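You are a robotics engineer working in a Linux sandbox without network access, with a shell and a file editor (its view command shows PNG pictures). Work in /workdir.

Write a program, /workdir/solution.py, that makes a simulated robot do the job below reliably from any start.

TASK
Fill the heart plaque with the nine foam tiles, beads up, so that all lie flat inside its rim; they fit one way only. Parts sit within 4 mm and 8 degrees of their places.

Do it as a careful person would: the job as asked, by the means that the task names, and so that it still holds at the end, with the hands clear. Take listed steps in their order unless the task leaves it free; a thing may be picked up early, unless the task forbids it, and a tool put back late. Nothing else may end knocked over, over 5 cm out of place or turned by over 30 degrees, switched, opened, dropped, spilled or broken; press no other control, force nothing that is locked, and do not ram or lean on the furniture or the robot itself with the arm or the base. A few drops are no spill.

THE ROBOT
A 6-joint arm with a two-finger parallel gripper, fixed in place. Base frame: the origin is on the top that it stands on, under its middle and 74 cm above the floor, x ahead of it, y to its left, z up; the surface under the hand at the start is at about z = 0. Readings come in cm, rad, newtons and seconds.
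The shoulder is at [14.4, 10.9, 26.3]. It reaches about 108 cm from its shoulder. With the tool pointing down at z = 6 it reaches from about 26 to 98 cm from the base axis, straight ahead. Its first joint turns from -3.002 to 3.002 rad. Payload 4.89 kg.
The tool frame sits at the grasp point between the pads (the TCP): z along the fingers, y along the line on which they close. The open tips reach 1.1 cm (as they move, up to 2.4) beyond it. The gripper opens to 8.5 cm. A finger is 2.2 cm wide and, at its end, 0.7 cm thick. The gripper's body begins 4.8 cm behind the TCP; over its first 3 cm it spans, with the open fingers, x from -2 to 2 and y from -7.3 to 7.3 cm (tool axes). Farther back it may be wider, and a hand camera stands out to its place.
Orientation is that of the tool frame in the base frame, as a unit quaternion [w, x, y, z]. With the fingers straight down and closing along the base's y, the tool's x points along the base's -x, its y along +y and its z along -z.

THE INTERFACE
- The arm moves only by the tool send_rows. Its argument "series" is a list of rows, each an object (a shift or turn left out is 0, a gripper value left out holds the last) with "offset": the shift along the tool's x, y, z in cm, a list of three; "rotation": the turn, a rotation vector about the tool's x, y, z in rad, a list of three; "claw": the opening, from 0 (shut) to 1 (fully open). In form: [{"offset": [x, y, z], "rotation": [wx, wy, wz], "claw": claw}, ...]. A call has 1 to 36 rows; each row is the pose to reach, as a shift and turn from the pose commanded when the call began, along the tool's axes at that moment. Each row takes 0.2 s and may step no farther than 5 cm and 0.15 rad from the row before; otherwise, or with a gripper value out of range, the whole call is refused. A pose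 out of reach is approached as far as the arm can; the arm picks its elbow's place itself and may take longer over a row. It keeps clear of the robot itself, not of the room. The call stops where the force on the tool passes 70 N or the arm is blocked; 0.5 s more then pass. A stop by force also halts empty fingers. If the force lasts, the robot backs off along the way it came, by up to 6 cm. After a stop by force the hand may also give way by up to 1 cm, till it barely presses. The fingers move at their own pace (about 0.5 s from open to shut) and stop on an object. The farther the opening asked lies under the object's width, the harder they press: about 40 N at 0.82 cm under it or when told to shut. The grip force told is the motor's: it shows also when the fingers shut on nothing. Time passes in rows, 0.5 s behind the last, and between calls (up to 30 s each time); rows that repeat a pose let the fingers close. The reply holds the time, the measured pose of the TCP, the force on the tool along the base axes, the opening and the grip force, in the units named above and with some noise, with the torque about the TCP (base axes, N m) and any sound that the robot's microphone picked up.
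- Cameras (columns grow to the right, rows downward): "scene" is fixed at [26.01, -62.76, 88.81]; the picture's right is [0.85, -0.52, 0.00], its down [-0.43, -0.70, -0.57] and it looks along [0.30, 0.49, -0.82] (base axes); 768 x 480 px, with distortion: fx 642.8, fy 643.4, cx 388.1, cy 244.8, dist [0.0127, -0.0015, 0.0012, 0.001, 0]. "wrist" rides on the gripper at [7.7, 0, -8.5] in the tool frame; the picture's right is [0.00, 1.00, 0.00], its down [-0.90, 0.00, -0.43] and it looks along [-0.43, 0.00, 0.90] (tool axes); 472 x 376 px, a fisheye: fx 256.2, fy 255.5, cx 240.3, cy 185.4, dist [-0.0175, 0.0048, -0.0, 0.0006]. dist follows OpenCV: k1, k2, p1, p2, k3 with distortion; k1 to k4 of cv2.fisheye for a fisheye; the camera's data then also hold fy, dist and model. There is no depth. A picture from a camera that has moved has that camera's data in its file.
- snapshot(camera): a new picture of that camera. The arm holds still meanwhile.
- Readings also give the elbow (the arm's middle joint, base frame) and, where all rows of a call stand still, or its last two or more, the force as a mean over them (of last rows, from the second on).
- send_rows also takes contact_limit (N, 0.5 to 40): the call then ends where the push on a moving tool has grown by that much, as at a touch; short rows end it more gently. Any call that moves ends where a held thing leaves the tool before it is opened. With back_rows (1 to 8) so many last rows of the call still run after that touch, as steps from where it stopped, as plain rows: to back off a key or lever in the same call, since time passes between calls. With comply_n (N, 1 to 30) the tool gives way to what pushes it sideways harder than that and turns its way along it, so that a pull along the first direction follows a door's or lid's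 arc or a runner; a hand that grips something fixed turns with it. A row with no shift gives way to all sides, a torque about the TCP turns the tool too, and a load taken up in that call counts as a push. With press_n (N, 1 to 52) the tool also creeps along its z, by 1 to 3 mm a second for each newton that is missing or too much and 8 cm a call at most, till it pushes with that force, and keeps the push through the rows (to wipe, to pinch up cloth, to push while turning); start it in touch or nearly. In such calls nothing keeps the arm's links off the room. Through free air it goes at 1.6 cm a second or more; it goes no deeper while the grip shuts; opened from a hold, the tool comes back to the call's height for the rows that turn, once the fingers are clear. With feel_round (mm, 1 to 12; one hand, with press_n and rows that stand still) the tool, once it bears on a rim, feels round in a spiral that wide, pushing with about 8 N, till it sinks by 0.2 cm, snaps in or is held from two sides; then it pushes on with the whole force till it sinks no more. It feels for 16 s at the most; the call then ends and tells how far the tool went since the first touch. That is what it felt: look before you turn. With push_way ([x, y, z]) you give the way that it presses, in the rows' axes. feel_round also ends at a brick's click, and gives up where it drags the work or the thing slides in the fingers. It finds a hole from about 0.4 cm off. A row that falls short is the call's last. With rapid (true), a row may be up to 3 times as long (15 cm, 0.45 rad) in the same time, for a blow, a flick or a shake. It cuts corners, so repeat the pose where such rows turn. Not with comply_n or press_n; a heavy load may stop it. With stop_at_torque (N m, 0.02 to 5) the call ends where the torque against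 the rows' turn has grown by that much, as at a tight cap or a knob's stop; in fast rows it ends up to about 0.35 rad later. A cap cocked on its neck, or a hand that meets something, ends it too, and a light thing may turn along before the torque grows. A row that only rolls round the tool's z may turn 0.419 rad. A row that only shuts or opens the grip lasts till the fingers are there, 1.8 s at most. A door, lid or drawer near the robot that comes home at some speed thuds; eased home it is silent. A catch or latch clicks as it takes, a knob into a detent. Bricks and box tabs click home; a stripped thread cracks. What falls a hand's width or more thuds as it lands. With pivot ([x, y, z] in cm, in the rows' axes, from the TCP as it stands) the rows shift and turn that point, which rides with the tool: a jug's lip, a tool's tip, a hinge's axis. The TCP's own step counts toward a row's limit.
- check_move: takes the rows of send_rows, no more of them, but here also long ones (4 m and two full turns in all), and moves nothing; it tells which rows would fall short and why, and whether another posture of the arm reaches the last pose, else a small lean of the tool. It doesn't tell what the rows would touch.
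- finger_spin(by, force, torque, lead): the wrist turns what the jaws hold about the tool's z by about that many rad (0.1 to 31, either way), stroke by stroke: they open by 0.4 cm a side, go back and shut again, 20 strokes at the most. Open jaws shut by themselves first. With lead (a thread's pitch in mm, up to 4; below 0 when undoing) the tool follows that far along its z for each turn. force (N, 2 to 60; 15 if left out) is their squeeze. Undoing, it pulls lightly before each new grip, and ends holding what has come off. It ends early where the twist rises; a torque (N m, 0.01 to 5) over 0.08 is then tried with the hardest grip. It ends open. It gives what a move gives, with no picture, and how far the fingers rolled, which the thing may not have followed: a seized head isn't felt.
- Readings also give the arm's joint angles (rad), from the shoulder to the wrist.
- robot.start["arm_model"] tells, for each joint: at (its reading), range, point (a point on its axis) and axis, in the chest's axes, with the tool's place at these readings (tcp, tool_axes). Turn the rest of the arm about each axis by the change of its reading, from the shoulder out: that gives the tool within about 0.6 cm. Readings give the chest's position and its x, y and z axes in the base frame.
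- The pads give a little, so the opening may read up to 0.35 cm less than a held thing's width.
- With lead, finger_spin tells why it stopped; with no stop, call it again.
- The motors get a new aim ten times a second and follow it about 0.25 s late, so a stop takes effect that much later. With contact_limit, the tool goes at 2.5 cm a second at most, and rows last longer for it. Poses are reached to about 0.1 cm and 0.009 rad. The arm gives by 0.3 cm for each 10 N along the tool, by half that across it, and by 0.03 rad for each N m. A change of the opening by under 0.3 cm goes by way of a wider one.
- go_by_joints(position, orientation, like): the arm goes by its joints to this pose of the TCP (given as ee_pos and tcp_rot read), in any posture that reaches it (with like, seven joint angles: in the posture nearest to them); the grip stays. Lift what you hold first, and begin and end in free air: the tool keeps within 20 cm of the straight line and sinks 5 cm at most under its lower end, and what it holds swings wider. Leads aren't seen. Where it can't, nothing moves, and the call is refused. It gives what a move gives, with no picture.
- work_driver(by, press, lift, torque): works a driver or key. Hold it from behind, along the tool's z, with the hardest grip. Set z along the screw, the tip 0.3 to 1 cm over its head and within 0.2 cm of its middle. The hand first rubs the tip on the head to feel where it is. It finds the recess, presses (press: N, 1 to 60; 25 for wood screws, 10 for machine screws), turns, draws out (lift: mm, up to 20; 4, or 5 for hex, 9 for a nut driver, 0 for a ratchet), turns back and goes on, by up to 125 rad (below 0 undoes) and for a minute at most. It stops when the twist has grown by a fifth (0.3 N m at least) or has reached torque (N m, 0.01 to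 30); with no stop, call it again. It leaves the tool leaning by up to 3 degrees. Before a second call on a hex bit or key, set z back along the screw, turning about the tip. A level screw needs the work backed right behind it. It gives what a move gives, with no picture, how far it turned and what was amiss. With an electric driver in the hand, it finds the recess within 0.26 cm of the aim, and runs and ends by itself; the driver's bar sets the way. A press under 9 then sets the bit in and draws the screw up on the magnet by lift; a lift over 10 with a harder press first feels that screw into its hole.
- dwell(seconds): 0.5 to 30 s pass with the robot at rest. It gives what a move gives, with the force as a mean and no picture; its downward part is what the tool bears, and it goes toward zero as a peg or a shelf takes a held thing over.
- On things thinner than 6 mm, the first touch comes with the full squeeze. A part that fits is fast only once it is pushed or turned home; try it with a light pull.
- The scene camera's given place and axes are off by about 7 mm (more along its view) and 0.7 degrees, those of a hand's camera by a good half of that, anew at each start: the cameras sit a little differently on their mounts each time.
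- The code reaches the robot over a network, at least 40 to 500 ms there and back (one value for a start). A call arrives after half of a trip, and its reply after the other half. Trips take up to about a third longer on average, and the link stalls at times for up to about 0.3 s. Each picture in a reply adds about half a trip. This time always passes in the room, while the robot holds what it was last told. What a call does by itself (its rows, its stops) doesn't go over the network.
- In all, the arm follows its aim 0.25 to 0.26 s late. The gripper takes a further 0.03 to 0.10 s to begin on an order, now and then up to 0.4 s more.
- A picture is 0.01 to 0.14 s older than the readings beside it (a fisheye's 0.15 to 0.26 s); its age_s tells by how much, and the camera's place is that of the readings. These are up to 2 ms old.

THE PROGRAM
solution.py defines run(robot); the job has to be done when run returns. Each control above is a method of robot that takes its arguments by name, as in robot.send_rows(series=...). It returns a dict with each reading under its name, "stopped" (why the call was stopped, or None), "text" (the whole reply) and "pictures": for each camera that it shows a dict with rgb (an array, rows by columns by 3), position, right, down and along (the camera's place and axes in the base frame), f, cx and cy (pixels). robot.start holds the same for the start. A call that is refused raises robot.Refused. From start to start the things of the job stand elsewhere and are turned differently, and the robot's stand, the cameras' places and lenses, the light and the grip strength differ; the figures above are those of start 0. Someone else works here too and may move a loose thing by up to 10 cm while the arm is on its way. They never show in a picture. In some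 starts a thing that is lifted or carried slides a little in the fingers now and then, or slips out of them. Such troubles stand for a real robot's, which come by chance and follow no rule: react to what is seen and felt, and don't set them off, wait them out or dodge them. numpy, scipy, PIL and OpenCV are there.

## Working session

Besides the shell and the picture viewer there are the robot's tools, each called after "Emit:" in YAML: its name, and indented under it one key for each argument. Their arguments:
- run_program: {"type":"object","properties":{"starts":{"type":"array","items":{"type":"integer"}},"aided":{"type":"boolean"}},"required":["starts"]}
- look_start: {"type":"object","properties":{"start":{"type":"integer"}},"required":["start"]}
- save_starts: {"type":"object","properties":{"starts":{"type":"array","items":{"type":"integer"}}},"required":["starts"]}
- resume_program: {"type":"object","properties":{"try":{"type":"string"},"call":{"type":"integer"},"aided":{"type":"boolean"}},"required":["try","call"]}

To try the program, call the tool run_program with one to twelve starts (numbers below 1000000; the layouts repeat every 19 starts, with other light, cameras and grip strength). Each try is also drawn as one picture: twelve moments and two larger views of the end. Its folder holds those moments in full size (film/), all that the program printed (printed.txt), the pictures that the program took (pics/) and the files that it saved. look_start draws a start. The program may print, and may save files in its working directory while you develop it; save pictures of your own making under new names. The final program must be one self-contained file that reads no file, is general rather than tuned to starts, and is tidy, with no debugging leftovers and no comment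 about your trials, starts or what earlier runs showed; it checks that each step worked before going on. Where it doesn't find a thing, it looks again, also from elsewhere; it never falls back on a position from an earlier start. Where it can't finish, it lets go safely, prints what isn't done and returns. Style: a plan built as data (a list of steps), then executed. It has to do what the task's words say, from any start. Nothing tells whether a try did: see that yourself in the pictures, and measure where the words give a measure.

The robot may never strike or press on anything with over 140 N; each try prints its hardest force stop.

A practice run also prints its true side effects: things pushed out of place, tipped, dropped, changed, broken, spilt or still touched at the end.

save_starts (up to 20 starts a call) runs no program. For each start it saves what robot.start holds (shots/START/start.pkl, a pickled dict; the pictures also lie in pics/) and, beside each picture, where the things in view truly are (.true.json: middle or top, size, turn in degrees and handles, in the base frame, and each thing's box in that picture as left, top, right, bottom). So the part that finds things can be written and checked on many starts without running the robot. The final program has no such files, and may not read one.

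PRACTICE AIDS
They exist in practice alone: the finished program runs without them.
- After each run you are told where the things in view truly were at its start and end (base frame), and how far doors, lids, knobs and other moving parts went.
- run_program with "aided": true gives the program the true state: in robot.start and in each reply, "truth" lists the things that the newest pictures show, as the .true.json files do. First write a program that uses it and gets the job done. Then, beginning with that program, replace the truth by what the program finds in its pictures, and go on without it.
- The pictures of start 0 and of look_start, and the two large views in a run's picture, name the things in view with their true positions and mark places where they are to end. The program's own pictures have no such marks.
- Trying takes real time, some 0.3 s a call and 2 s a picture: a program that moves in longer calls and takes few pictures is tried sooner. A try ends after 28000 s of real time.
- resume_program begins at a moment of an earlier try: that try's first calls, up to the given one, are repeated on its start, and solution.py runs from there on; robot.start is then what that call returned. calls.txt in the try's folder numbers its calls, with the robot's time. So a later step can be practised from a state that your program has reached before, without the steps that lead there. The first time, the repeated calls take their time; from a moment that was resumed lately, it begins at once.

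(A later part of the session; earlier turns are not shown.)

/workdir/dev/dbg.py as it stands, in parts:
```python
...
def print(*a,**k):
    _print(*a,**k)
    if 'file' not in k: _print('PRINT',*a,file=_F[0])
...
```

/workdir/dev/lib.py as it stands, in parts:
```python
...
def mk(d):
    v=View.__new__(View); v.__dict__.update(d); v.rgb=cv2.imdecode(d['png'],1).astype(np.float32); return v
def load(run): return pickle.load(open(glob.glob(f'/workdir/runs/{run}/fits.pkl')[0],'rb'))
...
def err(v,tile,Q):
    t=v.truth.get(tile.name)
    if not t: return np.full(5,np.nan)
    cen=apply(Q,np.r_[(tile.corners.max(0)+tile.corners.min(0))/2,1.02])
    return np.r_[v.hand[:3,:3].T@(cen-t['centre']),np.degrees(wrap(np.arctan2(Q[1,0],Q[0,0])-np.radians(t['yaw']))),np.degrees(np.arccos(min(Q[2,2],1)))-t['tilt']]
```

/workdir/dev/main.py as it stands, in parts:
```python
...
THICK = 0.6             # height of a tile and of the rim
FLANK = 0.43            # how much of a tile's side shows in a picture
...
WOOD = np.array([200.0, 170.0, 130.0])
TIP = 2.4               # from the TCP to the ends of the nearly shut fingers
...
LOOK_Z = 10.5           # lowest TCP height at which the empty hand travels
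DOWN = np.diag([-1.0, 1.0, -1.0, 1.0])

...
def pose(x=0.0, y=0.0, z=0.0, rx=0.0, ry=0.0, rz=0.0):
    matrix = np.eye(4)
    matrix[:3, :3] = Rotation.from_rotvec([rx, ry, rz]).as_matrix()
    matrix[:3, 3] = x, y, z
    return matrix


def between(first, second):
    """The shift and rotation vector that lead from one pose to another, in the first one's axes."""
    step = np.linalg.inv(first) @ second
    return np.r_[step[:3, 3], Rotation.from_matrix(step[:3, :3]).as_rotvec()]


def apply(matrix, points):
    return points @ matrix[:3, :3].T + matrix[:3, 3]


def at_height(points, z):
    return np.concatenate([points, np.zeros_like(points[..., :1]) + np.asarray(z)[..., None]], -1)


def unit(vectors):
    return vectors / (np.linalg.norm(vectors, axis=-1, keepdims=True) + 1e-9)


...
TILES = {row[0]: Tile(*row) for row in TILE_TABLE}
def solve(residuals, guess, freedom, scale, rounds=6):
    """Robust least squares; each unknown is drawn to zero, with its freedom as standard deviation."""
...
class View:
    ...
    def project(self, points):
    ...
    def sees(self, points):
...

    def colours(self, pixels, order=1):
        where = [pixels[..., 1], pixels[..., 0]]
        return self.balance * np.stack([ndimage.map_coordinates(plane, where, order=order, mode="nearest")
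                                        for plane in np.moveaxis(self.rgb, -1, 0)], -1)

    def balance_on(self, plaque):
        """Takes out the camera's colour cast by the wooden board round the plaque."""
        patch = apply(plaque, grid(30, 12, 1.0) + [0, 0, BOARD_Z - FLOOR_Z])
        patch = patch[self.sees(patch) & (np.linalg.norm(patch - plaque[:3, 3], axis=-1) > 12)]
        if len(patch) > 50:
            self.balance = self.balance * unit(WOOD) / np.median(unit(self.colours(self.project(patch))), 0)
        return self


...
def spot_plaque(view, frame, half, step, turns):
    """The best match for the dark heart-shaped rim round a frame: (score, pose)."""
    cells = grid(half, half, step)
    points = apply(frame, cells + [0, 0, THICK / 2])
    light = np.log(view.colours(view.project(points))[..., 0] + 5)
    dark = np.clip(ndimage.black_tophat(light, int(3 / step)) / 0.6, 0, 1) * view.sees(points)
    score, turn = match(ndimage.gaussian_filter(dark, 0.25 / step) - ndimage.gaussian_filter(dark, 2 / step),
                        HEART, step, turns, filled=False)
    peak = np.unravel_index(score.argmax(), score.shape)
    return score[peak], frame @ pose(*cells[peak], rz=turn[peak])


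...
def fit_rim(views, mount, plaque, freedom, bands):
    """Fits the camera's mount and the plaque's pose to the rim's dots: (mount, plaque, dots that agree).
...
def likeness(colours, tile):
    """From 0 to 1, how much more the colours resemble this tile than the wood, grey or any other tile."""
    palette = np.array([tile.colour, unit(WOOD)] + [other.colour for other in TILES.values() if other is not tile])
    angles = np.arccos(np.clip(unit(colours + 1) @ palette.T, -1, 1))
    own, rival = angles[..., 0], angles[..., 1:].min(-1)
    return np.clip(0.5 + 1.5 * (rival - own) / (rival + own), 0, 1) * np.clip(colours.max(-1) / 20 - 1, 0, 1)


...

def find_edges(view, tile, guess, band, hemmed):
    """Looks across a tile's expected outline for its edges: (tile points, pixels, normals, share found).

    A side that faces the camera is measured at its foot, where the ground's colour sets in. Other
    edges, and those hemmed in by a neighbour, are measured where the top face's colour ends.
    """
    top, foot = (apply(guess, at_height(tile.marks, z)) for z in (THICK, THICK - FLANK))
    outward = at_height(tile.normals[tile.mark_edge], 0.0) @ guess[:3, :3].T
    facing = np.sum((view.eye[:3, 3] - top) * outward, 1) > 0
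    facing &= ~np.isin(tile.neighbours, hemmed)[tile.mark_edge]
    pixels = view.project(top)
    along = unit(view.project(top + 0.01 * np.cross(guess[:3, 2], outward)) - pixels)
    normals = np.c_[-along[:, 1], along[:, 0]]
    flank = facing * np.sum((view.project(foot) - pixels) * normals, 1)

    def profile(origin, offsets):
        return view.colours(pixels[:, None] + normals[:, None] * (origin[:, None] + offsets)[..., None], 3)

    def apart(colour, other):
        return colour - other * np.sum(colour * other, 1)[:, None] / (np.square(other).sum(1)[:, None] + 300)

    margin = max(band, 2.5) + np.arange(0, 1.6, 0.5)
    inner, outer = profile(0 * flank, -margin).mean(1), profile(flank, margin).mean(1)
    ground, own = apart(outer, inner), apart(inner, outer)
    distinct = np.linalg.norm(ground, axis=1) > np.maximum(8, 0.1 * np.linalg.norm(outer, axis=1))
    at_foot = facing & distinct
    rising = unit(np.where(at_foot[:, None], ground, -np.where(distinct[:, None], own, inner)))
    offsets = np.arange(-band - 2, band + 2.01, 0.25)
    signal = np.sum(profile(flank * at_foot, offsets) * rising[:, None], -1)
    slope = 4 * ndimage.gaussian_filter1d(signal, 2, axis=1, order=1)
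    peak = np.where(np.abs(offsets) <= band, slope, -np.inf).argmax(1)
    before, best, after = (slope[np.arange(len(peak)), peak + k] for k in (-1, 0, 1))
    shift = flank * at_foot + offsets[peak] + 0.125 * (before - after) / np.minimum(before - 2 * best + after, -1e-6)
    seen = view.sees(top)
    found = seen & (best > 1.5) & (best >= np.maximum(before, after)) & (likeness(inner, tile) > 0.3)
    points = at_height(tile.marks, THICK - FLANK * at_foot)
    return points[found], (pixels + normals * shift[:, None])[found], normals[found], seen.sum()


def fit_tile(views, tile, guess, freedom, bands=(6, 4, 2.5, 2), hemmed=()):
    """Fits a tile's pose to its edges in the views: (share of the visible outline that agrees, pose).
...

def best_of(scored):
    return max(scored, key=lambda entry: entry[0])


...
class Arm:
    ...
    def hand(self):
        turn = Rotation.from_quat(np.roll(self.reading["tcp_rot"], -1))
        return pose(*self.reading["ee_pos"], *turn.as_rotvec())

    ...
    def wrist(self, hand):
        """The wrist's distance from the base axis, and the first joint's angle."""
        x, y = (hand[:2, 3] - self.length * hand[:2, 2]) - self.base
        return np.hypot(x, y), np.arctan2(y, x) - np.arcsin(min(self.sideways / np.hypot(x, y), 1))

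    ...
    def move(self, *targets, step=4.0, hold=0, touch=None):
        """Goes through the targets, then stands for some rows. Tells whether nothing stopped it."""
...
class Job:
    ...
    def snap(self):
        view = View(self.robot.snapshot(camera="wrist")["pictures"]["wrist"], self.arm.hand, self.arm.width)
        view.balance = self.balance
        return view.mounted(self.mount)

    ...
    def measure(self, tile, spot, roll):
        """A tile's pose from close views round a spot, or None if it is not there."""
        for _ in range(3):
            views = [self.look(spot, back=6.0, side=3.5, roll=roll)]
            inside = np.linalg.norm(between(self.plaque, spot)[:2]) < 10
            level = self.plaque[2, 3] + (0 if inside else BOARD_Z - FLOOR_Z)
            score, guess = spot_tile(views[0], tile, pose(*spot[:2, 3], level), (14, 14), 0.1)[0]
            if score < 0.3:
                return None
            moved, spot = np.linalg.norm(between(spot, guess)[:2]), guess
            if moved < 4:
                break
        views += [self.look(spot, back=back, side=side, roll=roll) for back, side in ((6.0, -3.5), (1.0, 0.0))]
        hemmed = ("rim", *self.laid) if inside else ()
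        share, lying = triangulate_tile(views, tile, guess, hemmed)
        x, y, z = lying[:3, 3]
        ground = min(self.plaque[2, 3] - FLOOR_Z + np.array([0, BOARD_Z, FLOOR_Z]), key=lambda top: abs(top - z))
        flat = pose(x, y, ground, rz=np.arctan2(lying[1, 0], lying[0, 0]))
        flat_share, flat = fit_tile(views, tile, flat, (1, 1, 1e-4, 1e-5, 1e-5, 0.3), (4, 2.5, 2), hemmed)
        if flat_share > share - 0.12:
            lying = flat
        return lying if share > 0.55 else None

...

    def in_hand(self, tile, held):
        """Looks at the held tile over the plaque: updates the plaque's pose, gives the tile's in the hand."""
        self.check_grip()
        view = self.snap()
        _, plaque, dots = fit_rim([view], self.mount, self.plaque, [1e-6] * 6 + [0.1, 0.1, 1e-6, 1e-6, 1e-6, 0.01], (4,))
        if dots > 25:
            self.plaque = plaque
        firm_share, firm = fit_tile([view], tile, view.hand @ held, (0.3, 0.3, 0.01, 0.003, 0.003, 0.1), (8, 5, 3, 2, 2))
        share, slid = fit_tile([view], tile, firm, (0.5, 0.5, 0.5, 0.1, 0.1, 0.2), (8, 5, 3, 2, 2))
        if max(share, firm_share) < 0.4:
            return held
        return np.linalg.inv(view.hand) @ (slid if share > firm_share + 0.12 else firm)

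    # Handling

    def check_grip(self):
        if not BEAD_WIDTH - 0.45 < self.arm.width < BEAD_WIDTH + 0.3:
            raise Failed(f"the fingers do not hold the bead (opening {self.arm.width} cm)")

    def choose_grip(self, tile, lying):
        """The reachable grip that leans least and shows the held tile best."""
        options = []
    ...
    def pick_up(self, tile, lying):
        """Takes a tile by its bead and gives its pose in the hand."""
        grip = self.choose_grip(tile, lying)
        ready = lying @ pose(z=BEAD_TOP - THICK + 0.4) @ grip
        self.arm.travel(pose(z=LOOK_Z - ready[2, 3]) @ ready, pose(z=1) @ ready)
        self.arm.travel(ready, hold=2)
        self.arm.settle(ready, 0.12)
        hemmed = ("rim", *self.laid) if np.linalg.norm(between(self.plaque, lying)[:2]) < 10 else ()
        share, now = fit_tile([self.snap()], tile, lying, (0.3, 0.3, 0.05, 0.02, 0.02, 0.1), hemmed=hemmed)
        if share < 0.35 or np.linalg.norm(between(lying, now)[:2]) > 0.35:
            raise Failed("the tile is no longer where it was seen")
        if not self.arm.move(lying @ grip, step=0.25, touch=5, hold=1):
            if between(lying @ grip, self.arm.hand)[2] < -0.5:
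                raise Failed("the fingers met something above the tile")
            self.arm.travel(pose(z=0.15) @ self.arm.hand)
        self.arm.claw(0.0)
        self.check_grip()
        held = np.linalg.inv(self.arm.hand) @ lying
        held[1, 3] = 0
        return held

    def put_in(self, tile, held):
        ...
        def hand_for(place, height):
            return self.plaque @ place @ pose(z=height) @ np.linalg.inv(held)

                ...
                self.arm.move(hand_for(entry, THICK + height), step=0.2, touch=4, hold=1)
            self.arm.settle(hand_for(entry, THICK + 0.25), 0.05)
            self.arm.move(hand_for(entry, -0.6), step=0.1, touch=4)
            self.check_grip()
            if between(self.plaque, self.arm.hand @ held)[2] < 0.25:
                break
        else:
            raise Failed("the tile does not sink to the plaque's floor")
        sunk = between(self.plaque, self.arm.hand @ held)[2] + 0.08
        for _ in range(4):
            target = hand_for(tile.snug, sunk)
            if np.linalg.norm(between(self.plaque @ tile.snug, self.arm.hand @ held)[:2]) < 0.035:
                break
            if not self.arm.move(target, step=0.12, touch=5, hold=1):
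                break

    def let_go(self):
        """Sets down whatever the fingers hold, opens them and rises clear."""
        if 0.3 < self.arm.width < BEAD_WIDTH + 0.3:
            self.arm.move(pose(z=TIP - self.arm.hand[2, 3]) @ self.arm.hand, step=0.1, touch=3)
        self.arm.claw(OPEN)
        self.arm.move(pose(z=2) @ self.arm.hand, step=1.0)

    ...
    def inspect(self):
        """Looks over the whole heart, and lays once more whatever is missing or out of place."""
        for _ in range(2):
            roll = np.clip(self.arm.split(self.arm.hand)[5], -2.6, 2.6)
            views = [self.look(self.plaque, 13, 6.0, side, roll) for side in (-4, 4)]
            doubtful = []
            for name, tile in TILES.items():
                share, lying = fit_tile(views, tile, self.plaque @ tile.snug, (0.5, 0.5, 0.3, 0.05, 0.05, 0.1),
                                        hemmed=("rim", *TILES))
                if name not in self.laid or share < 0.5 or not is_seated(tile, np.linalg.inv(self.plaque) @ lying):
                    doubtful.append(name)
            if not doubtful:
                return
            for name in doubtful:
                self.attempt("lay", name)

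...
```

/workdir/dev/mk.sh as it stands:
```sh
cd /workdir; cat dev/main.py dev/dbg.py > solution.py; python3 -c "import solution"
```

View /workdir/tmp/a.png

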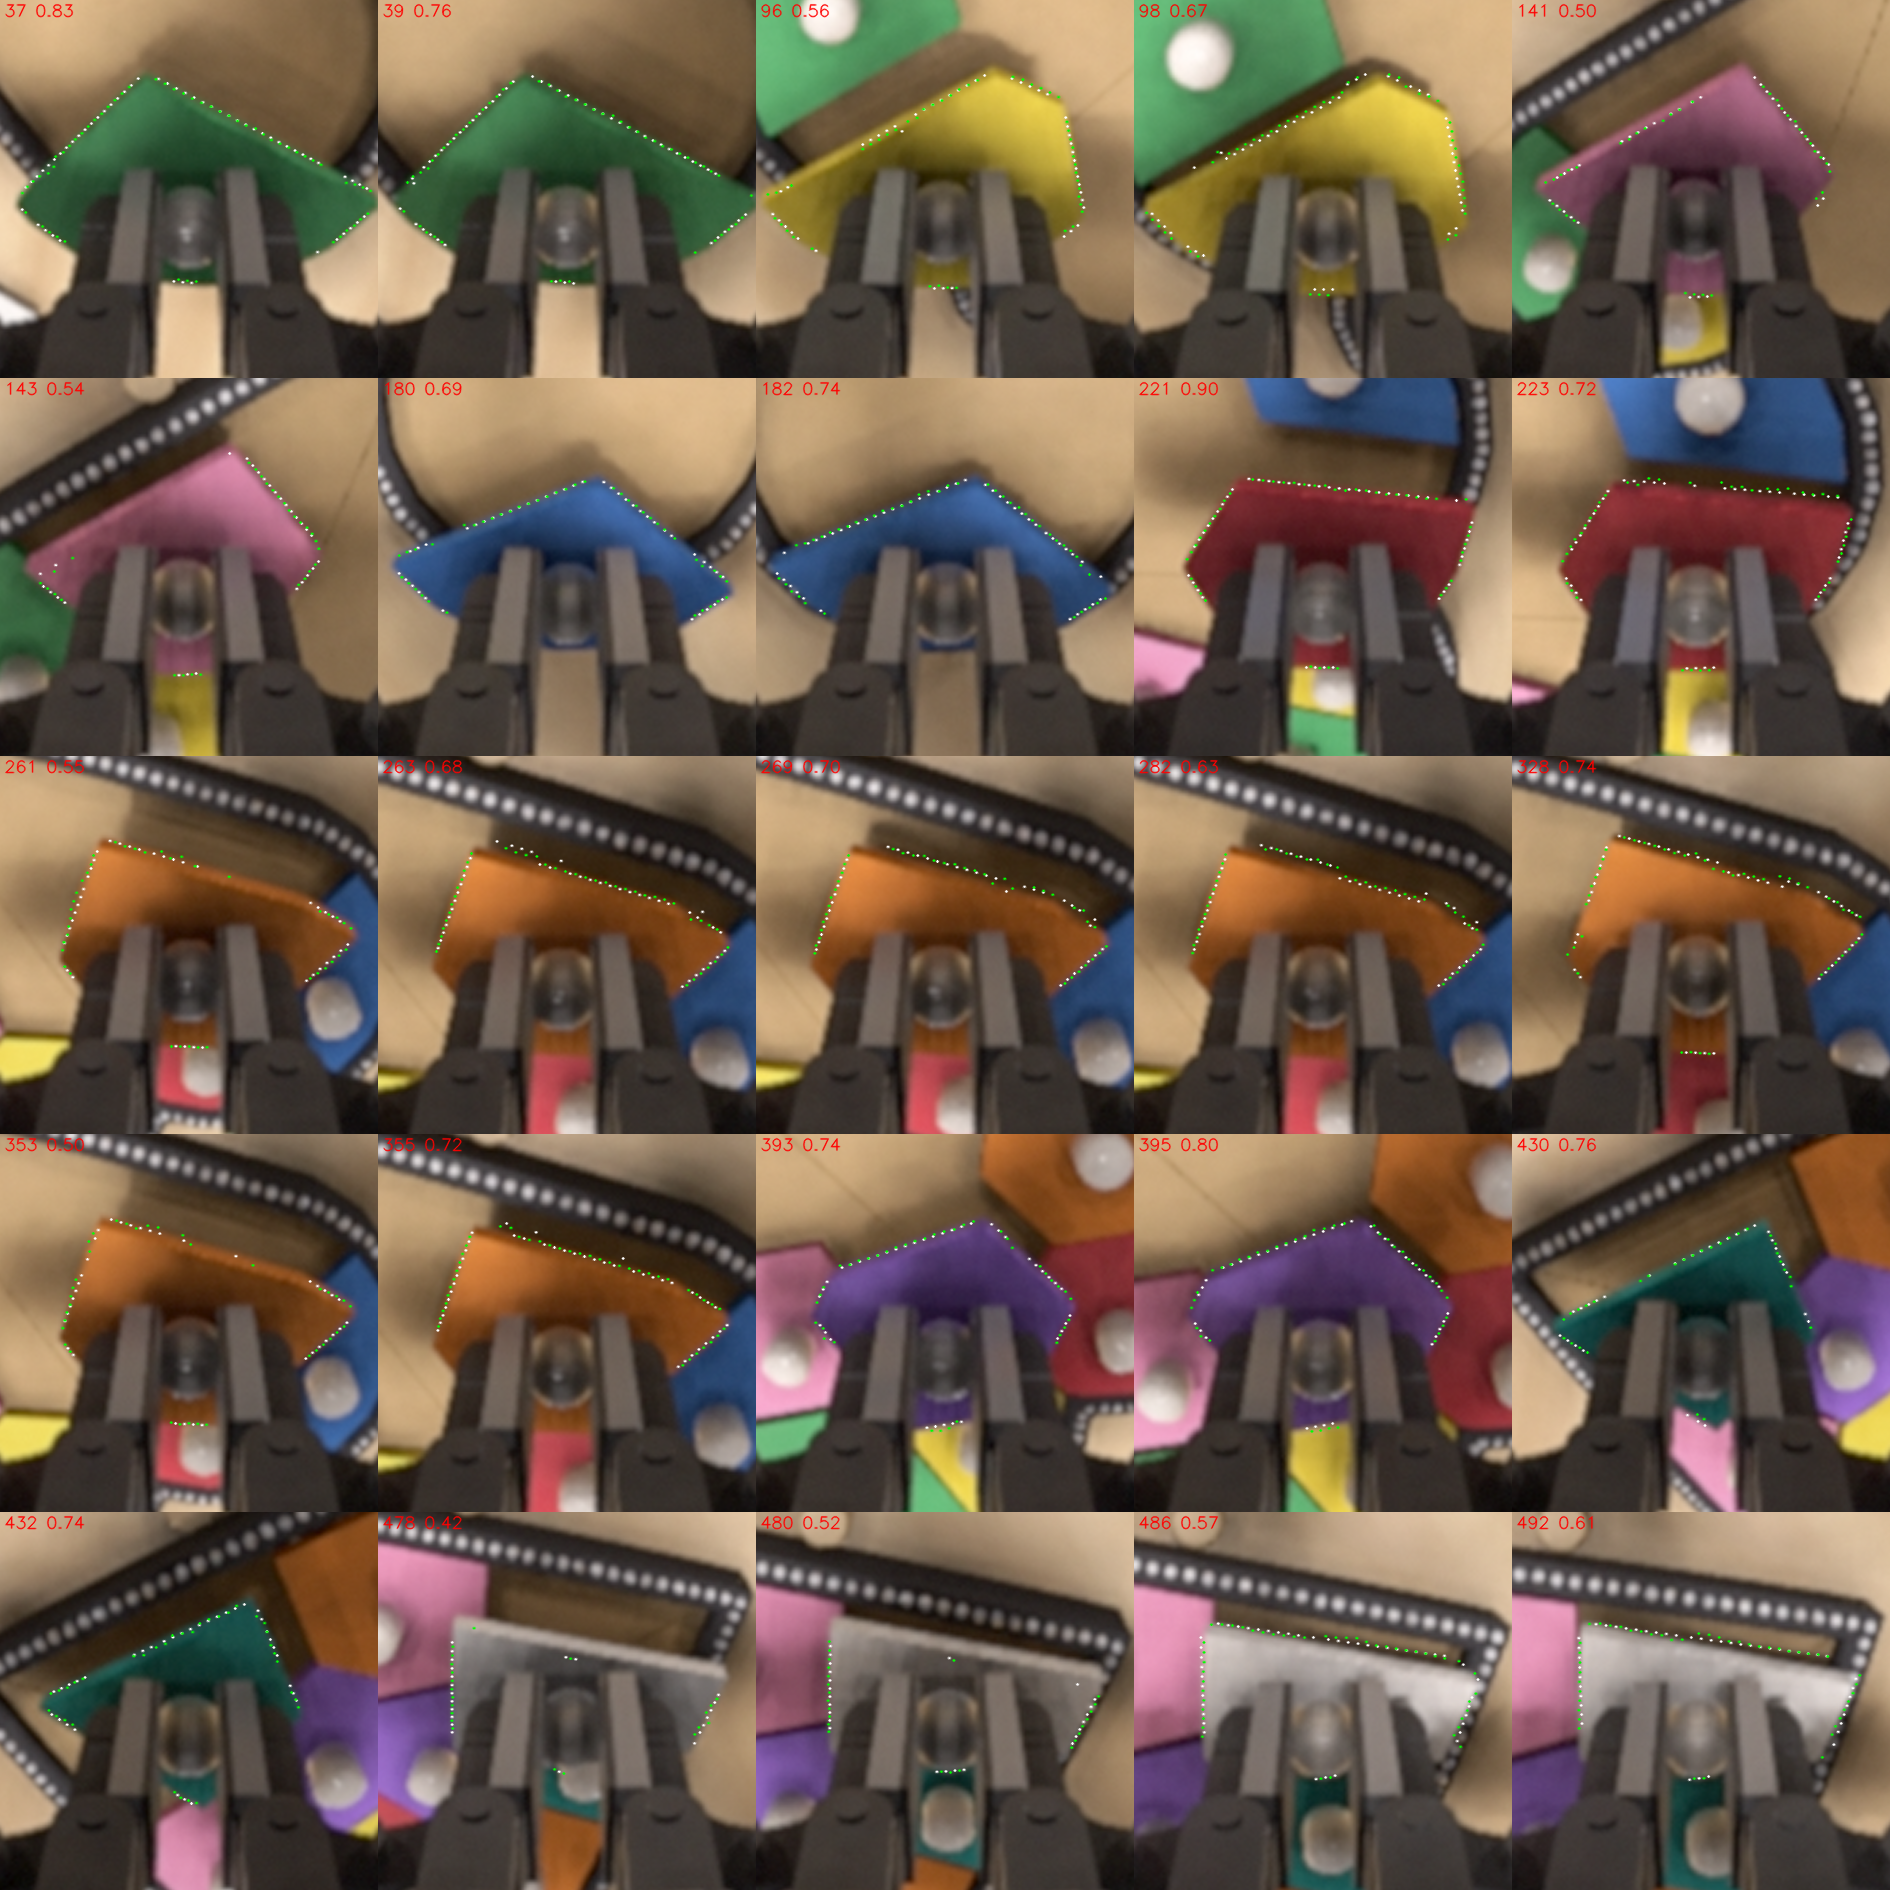

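```bash
cd /workdir && ls runs/008_start19/pics | head -8; python3 - <<'E'
import cv2,glob,numpy as np
f=sorted(glob.glob('runs/008_start19/pics/*wrist.png'))
ims=[cv2.imread(x) for x in f[:6]+f[-2:]]
cv2.imwrite('tmp/a.png',np.vstack([np.hstack(ims[:4]),np.hstack(ims[4:])]))
E
grep -E "HELD|fit_tile|PRINT|roomiest|triang|fit_rim" runs/008_start19/debug.txt | cut -c1-150 | tail -n 36
```

```text
000_scene.json
000_scene.png
000_wrist.json
000_wrist.png
005_wrist.json
005_wrist.png
012_wrist.json
012_wrist.png
HELD [-0.127  0.004  3.265] change [-0.006  0.031  0.004] [-0.001 -0.     0.014]
triangulate_tile teal 0.96 in plaque [-0.175  0.073 -0.042  0.02   0.007  0.01 ] | ERR [ 0.011 -0.065 -0.039] yaw 0.3 truetilt 0
fit_tile teal 0.95 in plaque [-0.181  0.061  0.    -0.     0.     0.007] | ERR [ 0.008 -0.049  0.01 ] yaw 0.1 truetilt 0
triangulate_tile white 0.91 at [ 64.566 -29.793   0.665] tilt 1.3 | ERR [-0.041 -0.05  -0.121] yaw -0.3 truetilt 0
fit_tile white 0.87 at [ 64.55  -29.784   0.79 ] tilt 0.0 | ERR [-0.034 -0.043  0.01 ] yaw -0.4 truetilt 0
fit_tile white 0.91 at [ 64.585 -29.77    0.851] tilt 0.6 | ERR [ 0.005 -0.021  0.073] yaw -0.4 truetilt 0
roomiest_entry [ 0.   -0.01  0.    0.    0.    0.  ]
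fit_rim ('', array([-0.12 , -0.082, -0.   ,  0.   ,  0.   , -0.004]), np.float64(50.0))
fit_tile white 0.42 in plaque [-0.067  0.373  3.048 -0.004  0.002 -0.006] | ERR [ 0.041  0.263 -0.041] yaw -0.8 truetilt 1
fit_tile white 0.45 in plaque [-0.032  0.369  3.012  0.015 -0.063 -0.016] | ERR [-0.002  0.269 -0.068] yaw -1.4 truetilt 1
HELD [-0.295 -0.082  3.222] change [-0.284 -0.082  0.002] [0.    0.    0.009]
fit_rim ('', array([ 0.01 , -0.025, -0.   ,  0.   ,  0.   ,  0.001]), np.float64(46.0))
fit_tile white 0.52 in plaque [ 0.047 -0.081  1.516  0.005  0.001 -0.004] | ERR [-0.015  0.228 -0.075] yaw -0.6 truetilt 1
fit_tile white 0.85 in plaque [ 0.409 -0.384  1.973  0.14   0.121  0.012] | ERR [ 0.019 -0.419  0.307] yaw 0.8 truetilt 1
HELD [0.2   0.03  2.756] change [ 0.495  0.112 -0.466] [ 0.056 -0.171 -0.012]
fit_rim ('', array([-0.005,  0.01 , -0.   ,  0.   ,  0.   , -0.002]), np.float64(54.0))
fit_tile white 0.57 in plaque [ 0.025 -0.006  1.523 -0.001 -0.004  0.05 ] | ERR [ 0.036 -0.377  0.335] yaw 2.3 truetilt 9
fit_tile white 0.67 in plaque [ 0.146 -0.037  1.817  0.085 -0.162 -0.002] | ERR [-0.096 -0.432  0.632] yaw -1.1 truetilt 9
HELD [0.19  0.029 2.757] change [-0.01  -0.001  0.001] [ 0.01   0.002 -0.049]
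fit_rim ('', array([-0.001,  0.03 ,  0.   ,  0.   , -0.   ,  0.001]), np.float64(50.0))
fit_tile white 0.61 in plaque [-0.075 -0.051  1.49   0.001  0.003  0.003] | ERR [-0.055 -0.325  0.4  ] yaw 2.7 truetilt 8
fit_tile white 0.70 in plaque [ 0.125 -0.099  1.856  0.03  -0.179 -0.044] | ERR [-0.116 -0.386  0.786] yaw -0.2 truetilt 8
HELD [0.187 0.077 2.758] change [-0.002  0.048  0.001] [ 0.001  0.    -0.002]
PRINT white: the tile does not sink to the plaque's floor
triangulate_tile white 0.92 in plaque [-0.074  0.189 -0.037  0.005 -0.004 -0.073] | ERR [-0.016  0.044 -0.027] yaw 0.3 truetilt 0
fit_tile white 0.91 in plaque [-0.068  0.182  0.    -0.     0.    -0.071] | ERR [-0.01   0.035  0.01 ] yaw 0.4 truetilt 0
fit_tile green 0.99 in plaque [ 0.144  0.048 -0.06   0.002  0.001  0.002] | ERR [ 0.101 -0.035 -0.049] yaw -0.4 truetilt 0
fit_tile yellow 0.99 in plaque [ 0.083  0.091 -0.088  0.013  0.017 -0.004] | ERR [ 0.08  -0.006 -0.082] yaw 0.2 truetilt 0
fit_tile pink 0.75 in plaque [ 0.128  0.049 -0.1   -0.004 -0.005 -0.004] | ERR [ 0.067 -0.019 -0.088] yaw 0.2 truetilt 0
fit_tile blue 0.97 in plaque [-0.051  0.132 -0.068  0.012  0.008 -0.009] | ERR [-0.008  0.071 -0.057] yaw -0.0 truetilt 0
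fit_tile red 0.99 in plaque [ 0.023  0.17  -0.086 -0.    -0.002 -0.001] | ERR [ 0.017  0.094 -0.076] yaw -0.6 truetilt 0
fit_tile orange 0.99 in plaque [-0.025  0.202 -0.076  0.011 -0.001 -0.01 ] | ERR [-0.004  0.016 -0.07 ] yaw -0.1 truetilt 0
fit_tile purple 0.97 in plaque [-0.047  0.183 -0.081  0.006  0.007  0.002] | ERR [ 0.031  0.051 -0.072] yaw 0.6 truetilt 0
fit_tile teal 0.97 in plaque [-0.224  0.149 -0.099 -0.019  0.002 -0.009] | ERR [ 0.019  0.015 -0.082] yaw -0.0 truetilt 0
fit_tile white 0.95 in plaque [-0.051  0.144 -0.096  0.002 -0.018 -0.072] | ERR [-0.039  0.009 -0.083] yaw 0.4 truetilt 0
PRINT All nine tiles lie flat in the heart.
```

View /workdir/tmp/a.png

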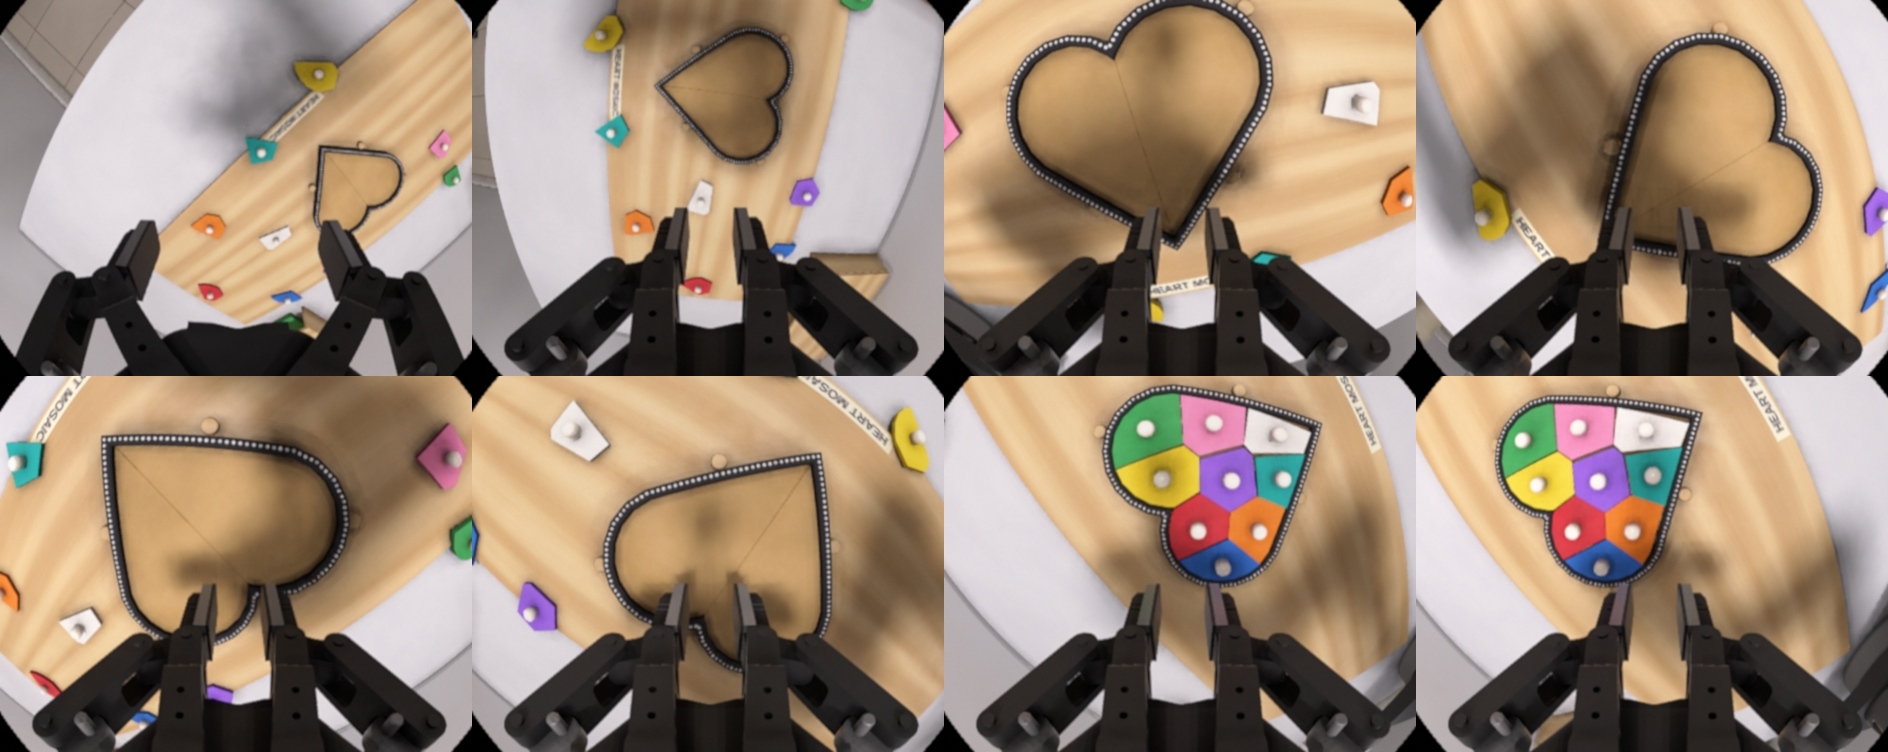

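```bash
cd /workdir/dev && cp main.py old1.py && python3 - <<'E'
s=open('main.py').read()
a=s.index("def find_edges("); b=s.index("def best_of")
s=s[:a]+'''def find_edges(view, tile, guess, band, hemmed):
    """Looks across a tile's expected outline for its edges: (tile points, pixels, normals, marks in sight).

    A side that faces the camera makes two steps: one of shade at its top, one of colour at its foot.
    Other edges, and those hemmed in by a neighbour, make one step at the top.
    """
    top, foot = (apply(guess, at_height(tile.marks, z)) for z in (THICK, THICK - FLANK))
    outward = at_height(tile.normals[tile.mark_edge], 0.0) @ guess[:3, :3].T
    facing = np.sum((view.eye[:3, 3] - top) * outward, 1) > 0
    facing &= ~np.isin(tile.neighbours, hemmed)[tile.mark_edge]
    pixels = view.project(top)
    along = unit(view.project(top + 0.01 * np.cross(guess[:3, 2], outward)) - pixels)
    normals = np.c_[-along[:, 1], along[:, 0]]
    flank = (facing * np.sum((view.project(foot) - pixels) * normals, 1))[:, None]
    offsets = np.arange(-band - 2, band + 2.01, 0.25)

    def profile(start):
        line = pixels[:, None] + normals[:, None] * (start + offsets)[..., None]
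        return sum(view.colours(line + aside * along[:, None]) for aside in (-1.5, 0, 1.5)) / 3

    inner = profile(-2.0)
    hue = unit(inner)
    at_top, at_foot = (4 * ndimage.gaussian_filter1d(profile(start), 2.5, axis=1, order=1) for start in (0, flank))
    top_shade, foot_shade = np.sum(at_top * hue, -1), np.sum(at_foot * hue, -1)
    overlap = np.exp(-flank ** 2 / PAR['ov'])
    strength = np.sqrt(PAR['c'] * np.square(at_foot - foot_shade[..., None] * hue).sum(-1) + np.where(foot_shade < 0, 1, PAR['up']) * foot_shade ** 2
                       + (top_shade - overlap * foot_shade) ** 2 / (PAR['l'] - overlap ** 2))
    score = strength * likeness(inner, tile) * np.exp(-0.3 * (offsets / band) ** 2)
    crest = (strength == ndimage.maximum_filter1d(strength, 3, axis=1)) & (np.abs(offsets) <= band)
    peak = np.clip((score * crest).argmax(1), 1, len(offsets) - 2)
    before, best, after = (strength[np.arange(len(peak)), peak + k] for k in (-1, 0, 1))
    shift = offsets[peak] + 0.125 * (before - after) / np.minimum(before - 2 * best + after, -1e-6)
    seen = view.sees(top)
    found = seen & ((score * crest).max(1) > 1.5)
    return at_height(tile.marks, THICK)[found], (pixels + normals * shift[:, None])[found], normals[found], seen.sum()


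PAR = dict(ov=4, c=9, l=1.15, up=0.2)


def fit_tile(views, tile, guess, freedom, bands=(6, 4, 2.5, 2), hemmed=(), pivot=None):
    """Fits a tile's pose to its edges in the views: (share of the visible outline that agrees, pose).

    The freedom counts along and about the axes of the pivot, or else of the tile. A seventh unknown
    takes up how far the outline swells or shrinks with the exposure.
    """
    def moved(change):
        return pivot @ pose(*change[:6]) @ from_pivot

    def misses(change):
        place = moved(change)
        return change[6] + np.concatenate([np.sum((view.project(apply(place, points)) - pixels) * normals, 1)
                                           for view, (points, pixels, normals, _) in zip(views, edges)])

    pivot = guess if pivot is None else pivot
    from_pivot, change = np.linalg.inv(pivot) @ guess, np.zeros(7)
    for band in bands:
        edges = [find_edges(view, tile, moved(change), band, hemmed) for view in views]
        change = solve(misses, change, (*freedom, 0.15), band / 5, rounds=4)
    visible = max(sum(edge[3] for edge in edges), 40)
    return np.exp(-np.square(misses(change))).sum() / visible, moved(change)


'''+s[b:]
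a=s.index("    def colours("); b=s.index("    def balance_on")
s=s[:a]+'''    def colours(self, pixels):
        return self.balance * np.maximum(cv2.remap(self.rgb, pixels.astype(np.float32), None, cv2.INTER_CUBIC), 0)

'''+s[b:]
s=s.replace('''        patch = patch[self.sees(patch) & (np.linalg.norm(patch - plaque[:3, 3], axis=-1) > 12)]
        if len(patch) > 50:
            self.balance = self.balance * unit(WOOD) / np.median(unit(self.colours(self.project(patch))), 0)
''','''        wooden = self.sees(patch) & (np.linalg.norm(patch - plaque[:3, 3], axis=-1) > 12)
        if wooden.sum() > 50:
            self.balance = self.balance * unit(WOOD) / np.median(unit(self.colours(self.project(patch))[wooden]), 0)
''')
s=s.replace("light = np.log(view.colours(view.project(points))[..., 0] + 5)","light = ndimage.grey_opening(np.log(view.colours(view.project(points))[..., 0] + 5), int(0.9 / step))")
open('main.py','w').write(s)
E
cat > e3.py <<'E'
from lib import *
import old1
def data(runs):
    A=[];H=[]
    for run in runs:
        L=load(run); held=None; seen=set()
        for f,who,vs,name,a,k,r,pl,laid in L:
            if f=='triangulate_tile' and r[0]>0.55: A.append(([mk(v) for v in vs],TILES[name],r[1],a[1]))
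            if who=='pick_up': held=None; cnt=0
            if who=='in_hand' and vs[0]['n'] not in seen:
                seen.add(vs[0]['n']); v=mk(vs[0]); cnt+=1
                if held is None: held=np.linalg.inv(v.hand)@a[0]
                if cnt<=2: H.append((v,TILES[name],held))
    return A,H
def ev(A,H,show=False):
    out=[]
    for vs,t,P,hem in A:
        s,Q=fit_tile(vs,t,P,(1,1,1,.2,.2,.3),(4,2.5,2),hem); out.append(np.r_[bool(hem),s,err(vs[-1],t,Q)])
    out=np.array(out); o=[]
    for v,t,held in H:
        s,Q=fit_tile([v],t,v.hand@held,(.3,.02,.01,.002,.003,.1),(6,4,2.5,2),pivot=v.hand@pose(z=2)); h=np.linalg.inv(v.hand)@Q
        s2,Q2=fit_tile([v],t,v.hand@held,(.3,.02,.3,.002,.1,.1),(6,4,2.5,2),pivot=v.hand@pose(z=2)); h2=np.linalg.inv(v.hand)@Q2
        o.append(np.r_[s,(h-held)[:2,3],between(held,h)[5],s2,(h2-held)[[0,2],3],(held[:3,:3]@between(held,h2)[3:])[1:]])
        if show: print(t.name,v.n,o[-1],err(v,t,Q))
    o=np.array(o)
    for k in (0,1): print('   ',np.nanmean(out[out[:,0]==k,1:],0),np.nanstd(out[out[:,0]==k,1:],0))
    print('   ',o.mean(0),o.std(0))
if __name__=='__main__':
    A,H=data(['008_start19']); ev(A,H,True)
    for k,v in (('c',4),('c',20),('l',1.5),('up',1),('ov',8)):
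        old=PAR[k]; PAR[k]=v; print(k,v); ev(A,H); PAR[k]=old
    for f in (0.5,0.58): main.FLANK=f; print(f); ev(A,H)
E
time python3 e3.py
```

```text
green 37 [ 0.938 -0.064 -0.003 -0.001  0.942  0.011 -0.122  0.007  0.   ] [-0.11  -0.058  0.182 -0.199 -0.581]
green 39 [ 0.943 -0.058 -0.007 -0.001  0.966  0.048 -0.173  0.022  0.002] [-0.072 -0.06   0.132  0.29   0.204]
yellow 96 [ 0.931 -0.09  -0.     0.01   0.961  0.03  -0.208  0.009 -0.01 ] [-0.08  -0.042  0.143  0.466 -0.793]
yellow 98 [ 0.886 -0.078 -0.005  0.001  0.912  0.048 -0.248 -0.    -0.002] [-0.037 -0.007  0.044 -0.004 -0.698]
pink 141 [ 0.957 -0.068  0.01  -0.007  0.967 -0.028 -0.087 -0.021  0.009] [-0.105 -0.013  0.037 -0.409 -0.86 ]
pink 143 [ 0.97  -0.063  0.001 -0.007  0.982  0.043 -0.182 -0.004  0.008] [-0.051  0.044  0.037 -0.086 -0.719]
blue 180 [ 0.845 -0.057 -0.021  0.01   0.847  0.012 -0.096  0.012 -0.009] [-0.091 -0.011  0.107  0.356 -0.783]
blue 182 [ 0.843 -0.064 -0.005  0.005  0.916  0.199 -0.46   0.028 -0.014] [-0.088 -0.066  0.115 -0.014 -0.931]
red 221 [ 0.958 -0.065  0.021 -0.002  0.958 -0.071  0.007 -0.005  0.003] [-0.102  0.021 -0.02   0.121 -0.681]
red 223 [ 0.929 -0.054  0.032  0.003  0.879  0.027 -0.127  0.012 -0.003] [-0.019 -0.014  0.017  0.405 -0.54 ]
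orange 261 [ 0.872 -0.021  0.    -0.006  0.914  0.087 -0.166  0.026  0.01 ] [-0.102 -0.047  0.067 -0.386 -0.176]
orange 263 [ 0.925 -0.011  0.01   0.     0.964  0.105 -0.191  0.015  0.004] [-0.07  -0.     0.012 -0.037  0.76 ]
orange 310 [ 0.956 -0.04  -0.018  0.004  0.966  0.034 -0.118  0.008 -0.003] [-0.111 -0.011  0.105  0.31  -0.946]
orange 312 [ 0.961 -0.021 -0.007  0.009  0.962  0.075 -0.16   0.003 -0.008] [-0.05  -0.033  0.055  0.585 -0.901]
orange 353 [ 0.868 -0.066  0.004 -0.01   0.915  0.049 -0.169  0.024  0.013] [-0.102 -0.019  0.053 -0.519 -0.804]
orange 355 [ 0.914 -0.044  0.006 -0.001  0.954  0.065 -0.178  0.016  0.005] [-0.031 -0.047  0.012  0.225  0.809]
purple 393 [ 0.948 -0.061  0.016 -0.007  0.946 -0.038 -0.041 -0.005  0.008] [ 0.033  0.     0.039 -0.503 -0.661]
purple 395 [ 0.942 -0.054  0.022  0.003  0.944  0.004 -0.101  0.002 -0.001] [-0.004 -0.016  0.106  0.083 -0.819]
teal 430 [ 0.903 -0.079 -0.02   0.012  0.955 -0.032 -0.03   0.04  -0.018] [-0.085  0.014  0.039  0.519 -0.899]
teal 432 [ 0.93  -0.049 -0.004  0.013  0.944 -0.083  0.046 -0.017 -0.013] [-0.028  0.008  0.11   1.091 -0.945]
white 478 [ 0.922 -0.067 -0.032  0.003  0.921 -0.01  -0.097 -0.007 -0.003] [-0.026 -0.059  0.035 -0.158 -0.785]
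white 480 [ 0.861 -0.064 -0.007  0.006  0.903  0.018 -0.267 -0.106 -0.017] [-0.036 -0.006  0.072  0.413 -0.65 ]
    [ 0.92  -0.003 -0.006  0.051  0.067  1.161] [0.043 0.024 0.031 0.071 0.424 1.127]
    [ 0.926 -0.003 -0.01  -0.02   0.151  0.871] [0.047 0.042 0.045 0.031 0.28  0.498]
    [ 0.918 -0.056 -0.     0.002  0.937  0.027 -0.144  0.003 -0.002] [0.038 0.019 0.015 0.006 0.032 0.06  0.102 0.028 0.009]
c 4
    [ 0.938 -0.005 -0.014  0.034  0.089  0.888] [0.023 0.022 0.032 0.068 0.369 0.938]
    [ 0.947 -0.011 -0.008 -0.023  0.211  0.763] [0.023 0.03  0.034 0.034 0.285 0.386]
    [ 0.924 -0.057  0.     0.001  0.941  0.026 -0.144  0.002 -0.002] [0.033 0.019 0.014 0.007 0.029 0.058 0.098 0.028 0.009]
c 20
    [ 0.899 -0.001  0.003  0.065  0.031  1.547] [0.054 0.024 0.038 0.076 0.492 1.606]
    [ 0.878  0.003 -0.005 -0.016  0.073  2.103] [0.061 0.048 0.041 0.076 0.28  1.72 ]
    [ 0.894 -0.055 -0.001  0.002  0.918  0.032 -0.153  0.004 -0.002] [0.052 0.018 0.016 0.006 0.037 0.066 0.113 0.028 0.009]
l 1.5
    [ 0.92  -0.004 -0.008  0.049  0.064  1.137] [0.04  0.025 0.032 0.07  0.408 1.082]
    [ 0.928 -0.003 -0.012 -0.021  0.159  0.887] [0.046 0.042 0.047 0.033 0.273 0.537]
    [ 0.919 -0.056 -0.001  0.002  0.937  0.026 -0.142  0.002 -0.002] [0.036 0.019 0.015 0.006 0.03  0.06  0.103 0.028 0.009]
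up 1
    [ 0.919 -0.003 -0.006  0.052  0.069  1.155] [0.044 0.024 0.031 0.072 0.419 1.159]
    [ 0.924 -0.003 -0.01  -0.019  0.153  0.848] [0.048 0.042 0.045 0.031 0.281 0.505]
    [ 0.919 -0.057 -0.     0.002  0.937  0.028 -0.147  0.002 -0.002] [0.038 0.019 0.015 0.006 0.032 0.06  0.103 0.027 0.009]
ov 8
    [ 0.916 -0.002 -0.002  0.048  0.053  1.397] [0.042 0.026 0.032 0.081 0.44  1.469]
    [ 0.925 -0.003 -0.012 -0.021  0.161  0.929] [0.047 0.043 0.05  0.034 0.272 0.599]
    [ 0.919 -0.058 -0.001  0.001  0.937  0.022 -0.138  0.002 -0.002] [0.034 0.019 0.014 0.006 0.03  0.063 0.105 0.027 0.008]
0.5
    [ 0.917 -0.008 -0.003  0.032  0.044  1.313] [0.044 0.023 0.031 0.072 0.443 1.101]
    [ 0.922 -0.005 -0.009 -0.026  0.144  1.008] [0.051 0.042 0.045 0.031 0.281 0.414]
    [ 0.921 -0.074 -0.002  0.001  0.937 -0.003 -0.119  0.009 -0.001] [0.037 0.021 0.015 0.006 0.035 0.061 0.102 0.025 0.009]
0.58
    [ 0.913 -0.014  0.002  0.009  0.013  1.645] [0.044 0.022 0.032 0.073 0.467 1.188]
    [ 0.918 -0.008 -0.008 -0.043  0.14   1.557] [0.057 0.043 0.05  0.044 0.275 1.165]
    [ 0.913 -0.095 -0.003  0.001  0.925 -0.037 -0.09   0.017 -0.002] [0.04  0.024 0.018 0.007 0.04  0.061 0.099 0.022 0.009]
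real	0m16.631s
user	0m16.487s
sys	0m0.239s
```

```bash
cd /workdir/dev && python3 - <<'E'
s=open('main.py').read()
s=s.replace("PAR = dict(ov=4, c=9,","PAR = dict(ov=4, c=4,")
a=s.index("    def in_hand("); b=s.index("    # Handling")
s=s[:a]+'''    def follow_plaque(self, views):
        """Keeps up with the plaque, which has some play between its pegs."""
        freedom = [1e-6] * 6 + [0.2, 0.2, 1e-6, 1e-6, 1e-6, 0.02]
        _, plaque, dots = fit_rim(views, self.mount, self.plaque, freedom, (6, 3))
        if dots > 25:
            self.plaque = plaque

    def in_hand(self, tile, held):
        """Looks at the held tile over the plaque and gives its pose in the hand, where it may have slid."""
        self.check_grip()
        views = [self.snap()]
        self.follow_plaque(views)
        hand = self.arm.hand
        pads = hand @ pose(z=TIP - 0.4)
        firm_share, firm = fit_tile(views, tile, hand @ held, (0.1, 0.02, 0.01, 0.002, 0.003, 0.05), (4, 2.5, 2), pivot=pads)
        share, slid = fit_tile(views, tile, hand @ held, (0.4, 0.03, 0.4, 0.01, 0.15, 0.2), (12, 8, 5, 3, 2), pivot=pads)
        if max(share, firm_share) < 0.4:
            return held
        return np.linalg.inv(hand) @ (slid if share > firm_share + 0.12 else firm)

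'''+s[b:]
s=s.replace('''        hemmed = ("rim", *self.laid) if inside else ()
        share, lying''','''        hemmed = ("rim", *self.laid) if inside else ()
        if inside:
            self.follow_plaque(views)
            for name, place in self.laid.items():
                share, now = fit_tile(views, TILES[name], self.plaque @ place, LEVEL, (4, 2.5, 2), (*hemmed, tile.name))
                if share > 0.6:
                    self.laid[name] = np.linalg.inv(self.plaque) @ now
        share, lying''')
s=s.replace("(1, 1, 1e-4, 1e-5, 1e-5, 0.3), (4","LEVEL, (4")
s=s.replace("DOWN = np.diag","LEVEL = (1, 1, 1e-4, 1e-5, 1e-5, 0.3)       # the freedom of a tile that lies flat\nDOWN = np.diag")
s=s.replace("        held[1, 3] = 0\n        return held","        return pose(y=-held[1, 3], z=-0.08) @ held       # the pads centre the bead and draw it up a little")
a=s.index("        sunk = between("); b=s.index("    def let_go")
s=s[:a]+'''        sunk = between(self.plaque, self.arm.hand @ held)[2] + 0.08
        way = unit(between(entry, tile.snug)[:2])
        for _ in range(3):
            free = self.arm.move(hand_for(tile.snug @ pose(*(0.05 * way)), sunk), step=0.12, touch=5, hold=1)
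            if not free or between(self.plaque @ tile.snug, self.arm.hand @ held)[:2] @ way > -0.01:
                break

'''+s[b:]
s=s.replace("            doubtful = []\n","            self.follow_plaque(views)\n            doubtful = []\n")
open('main.py','w').write(s)
E
sh mk.sh
```

```text
(no output)
```

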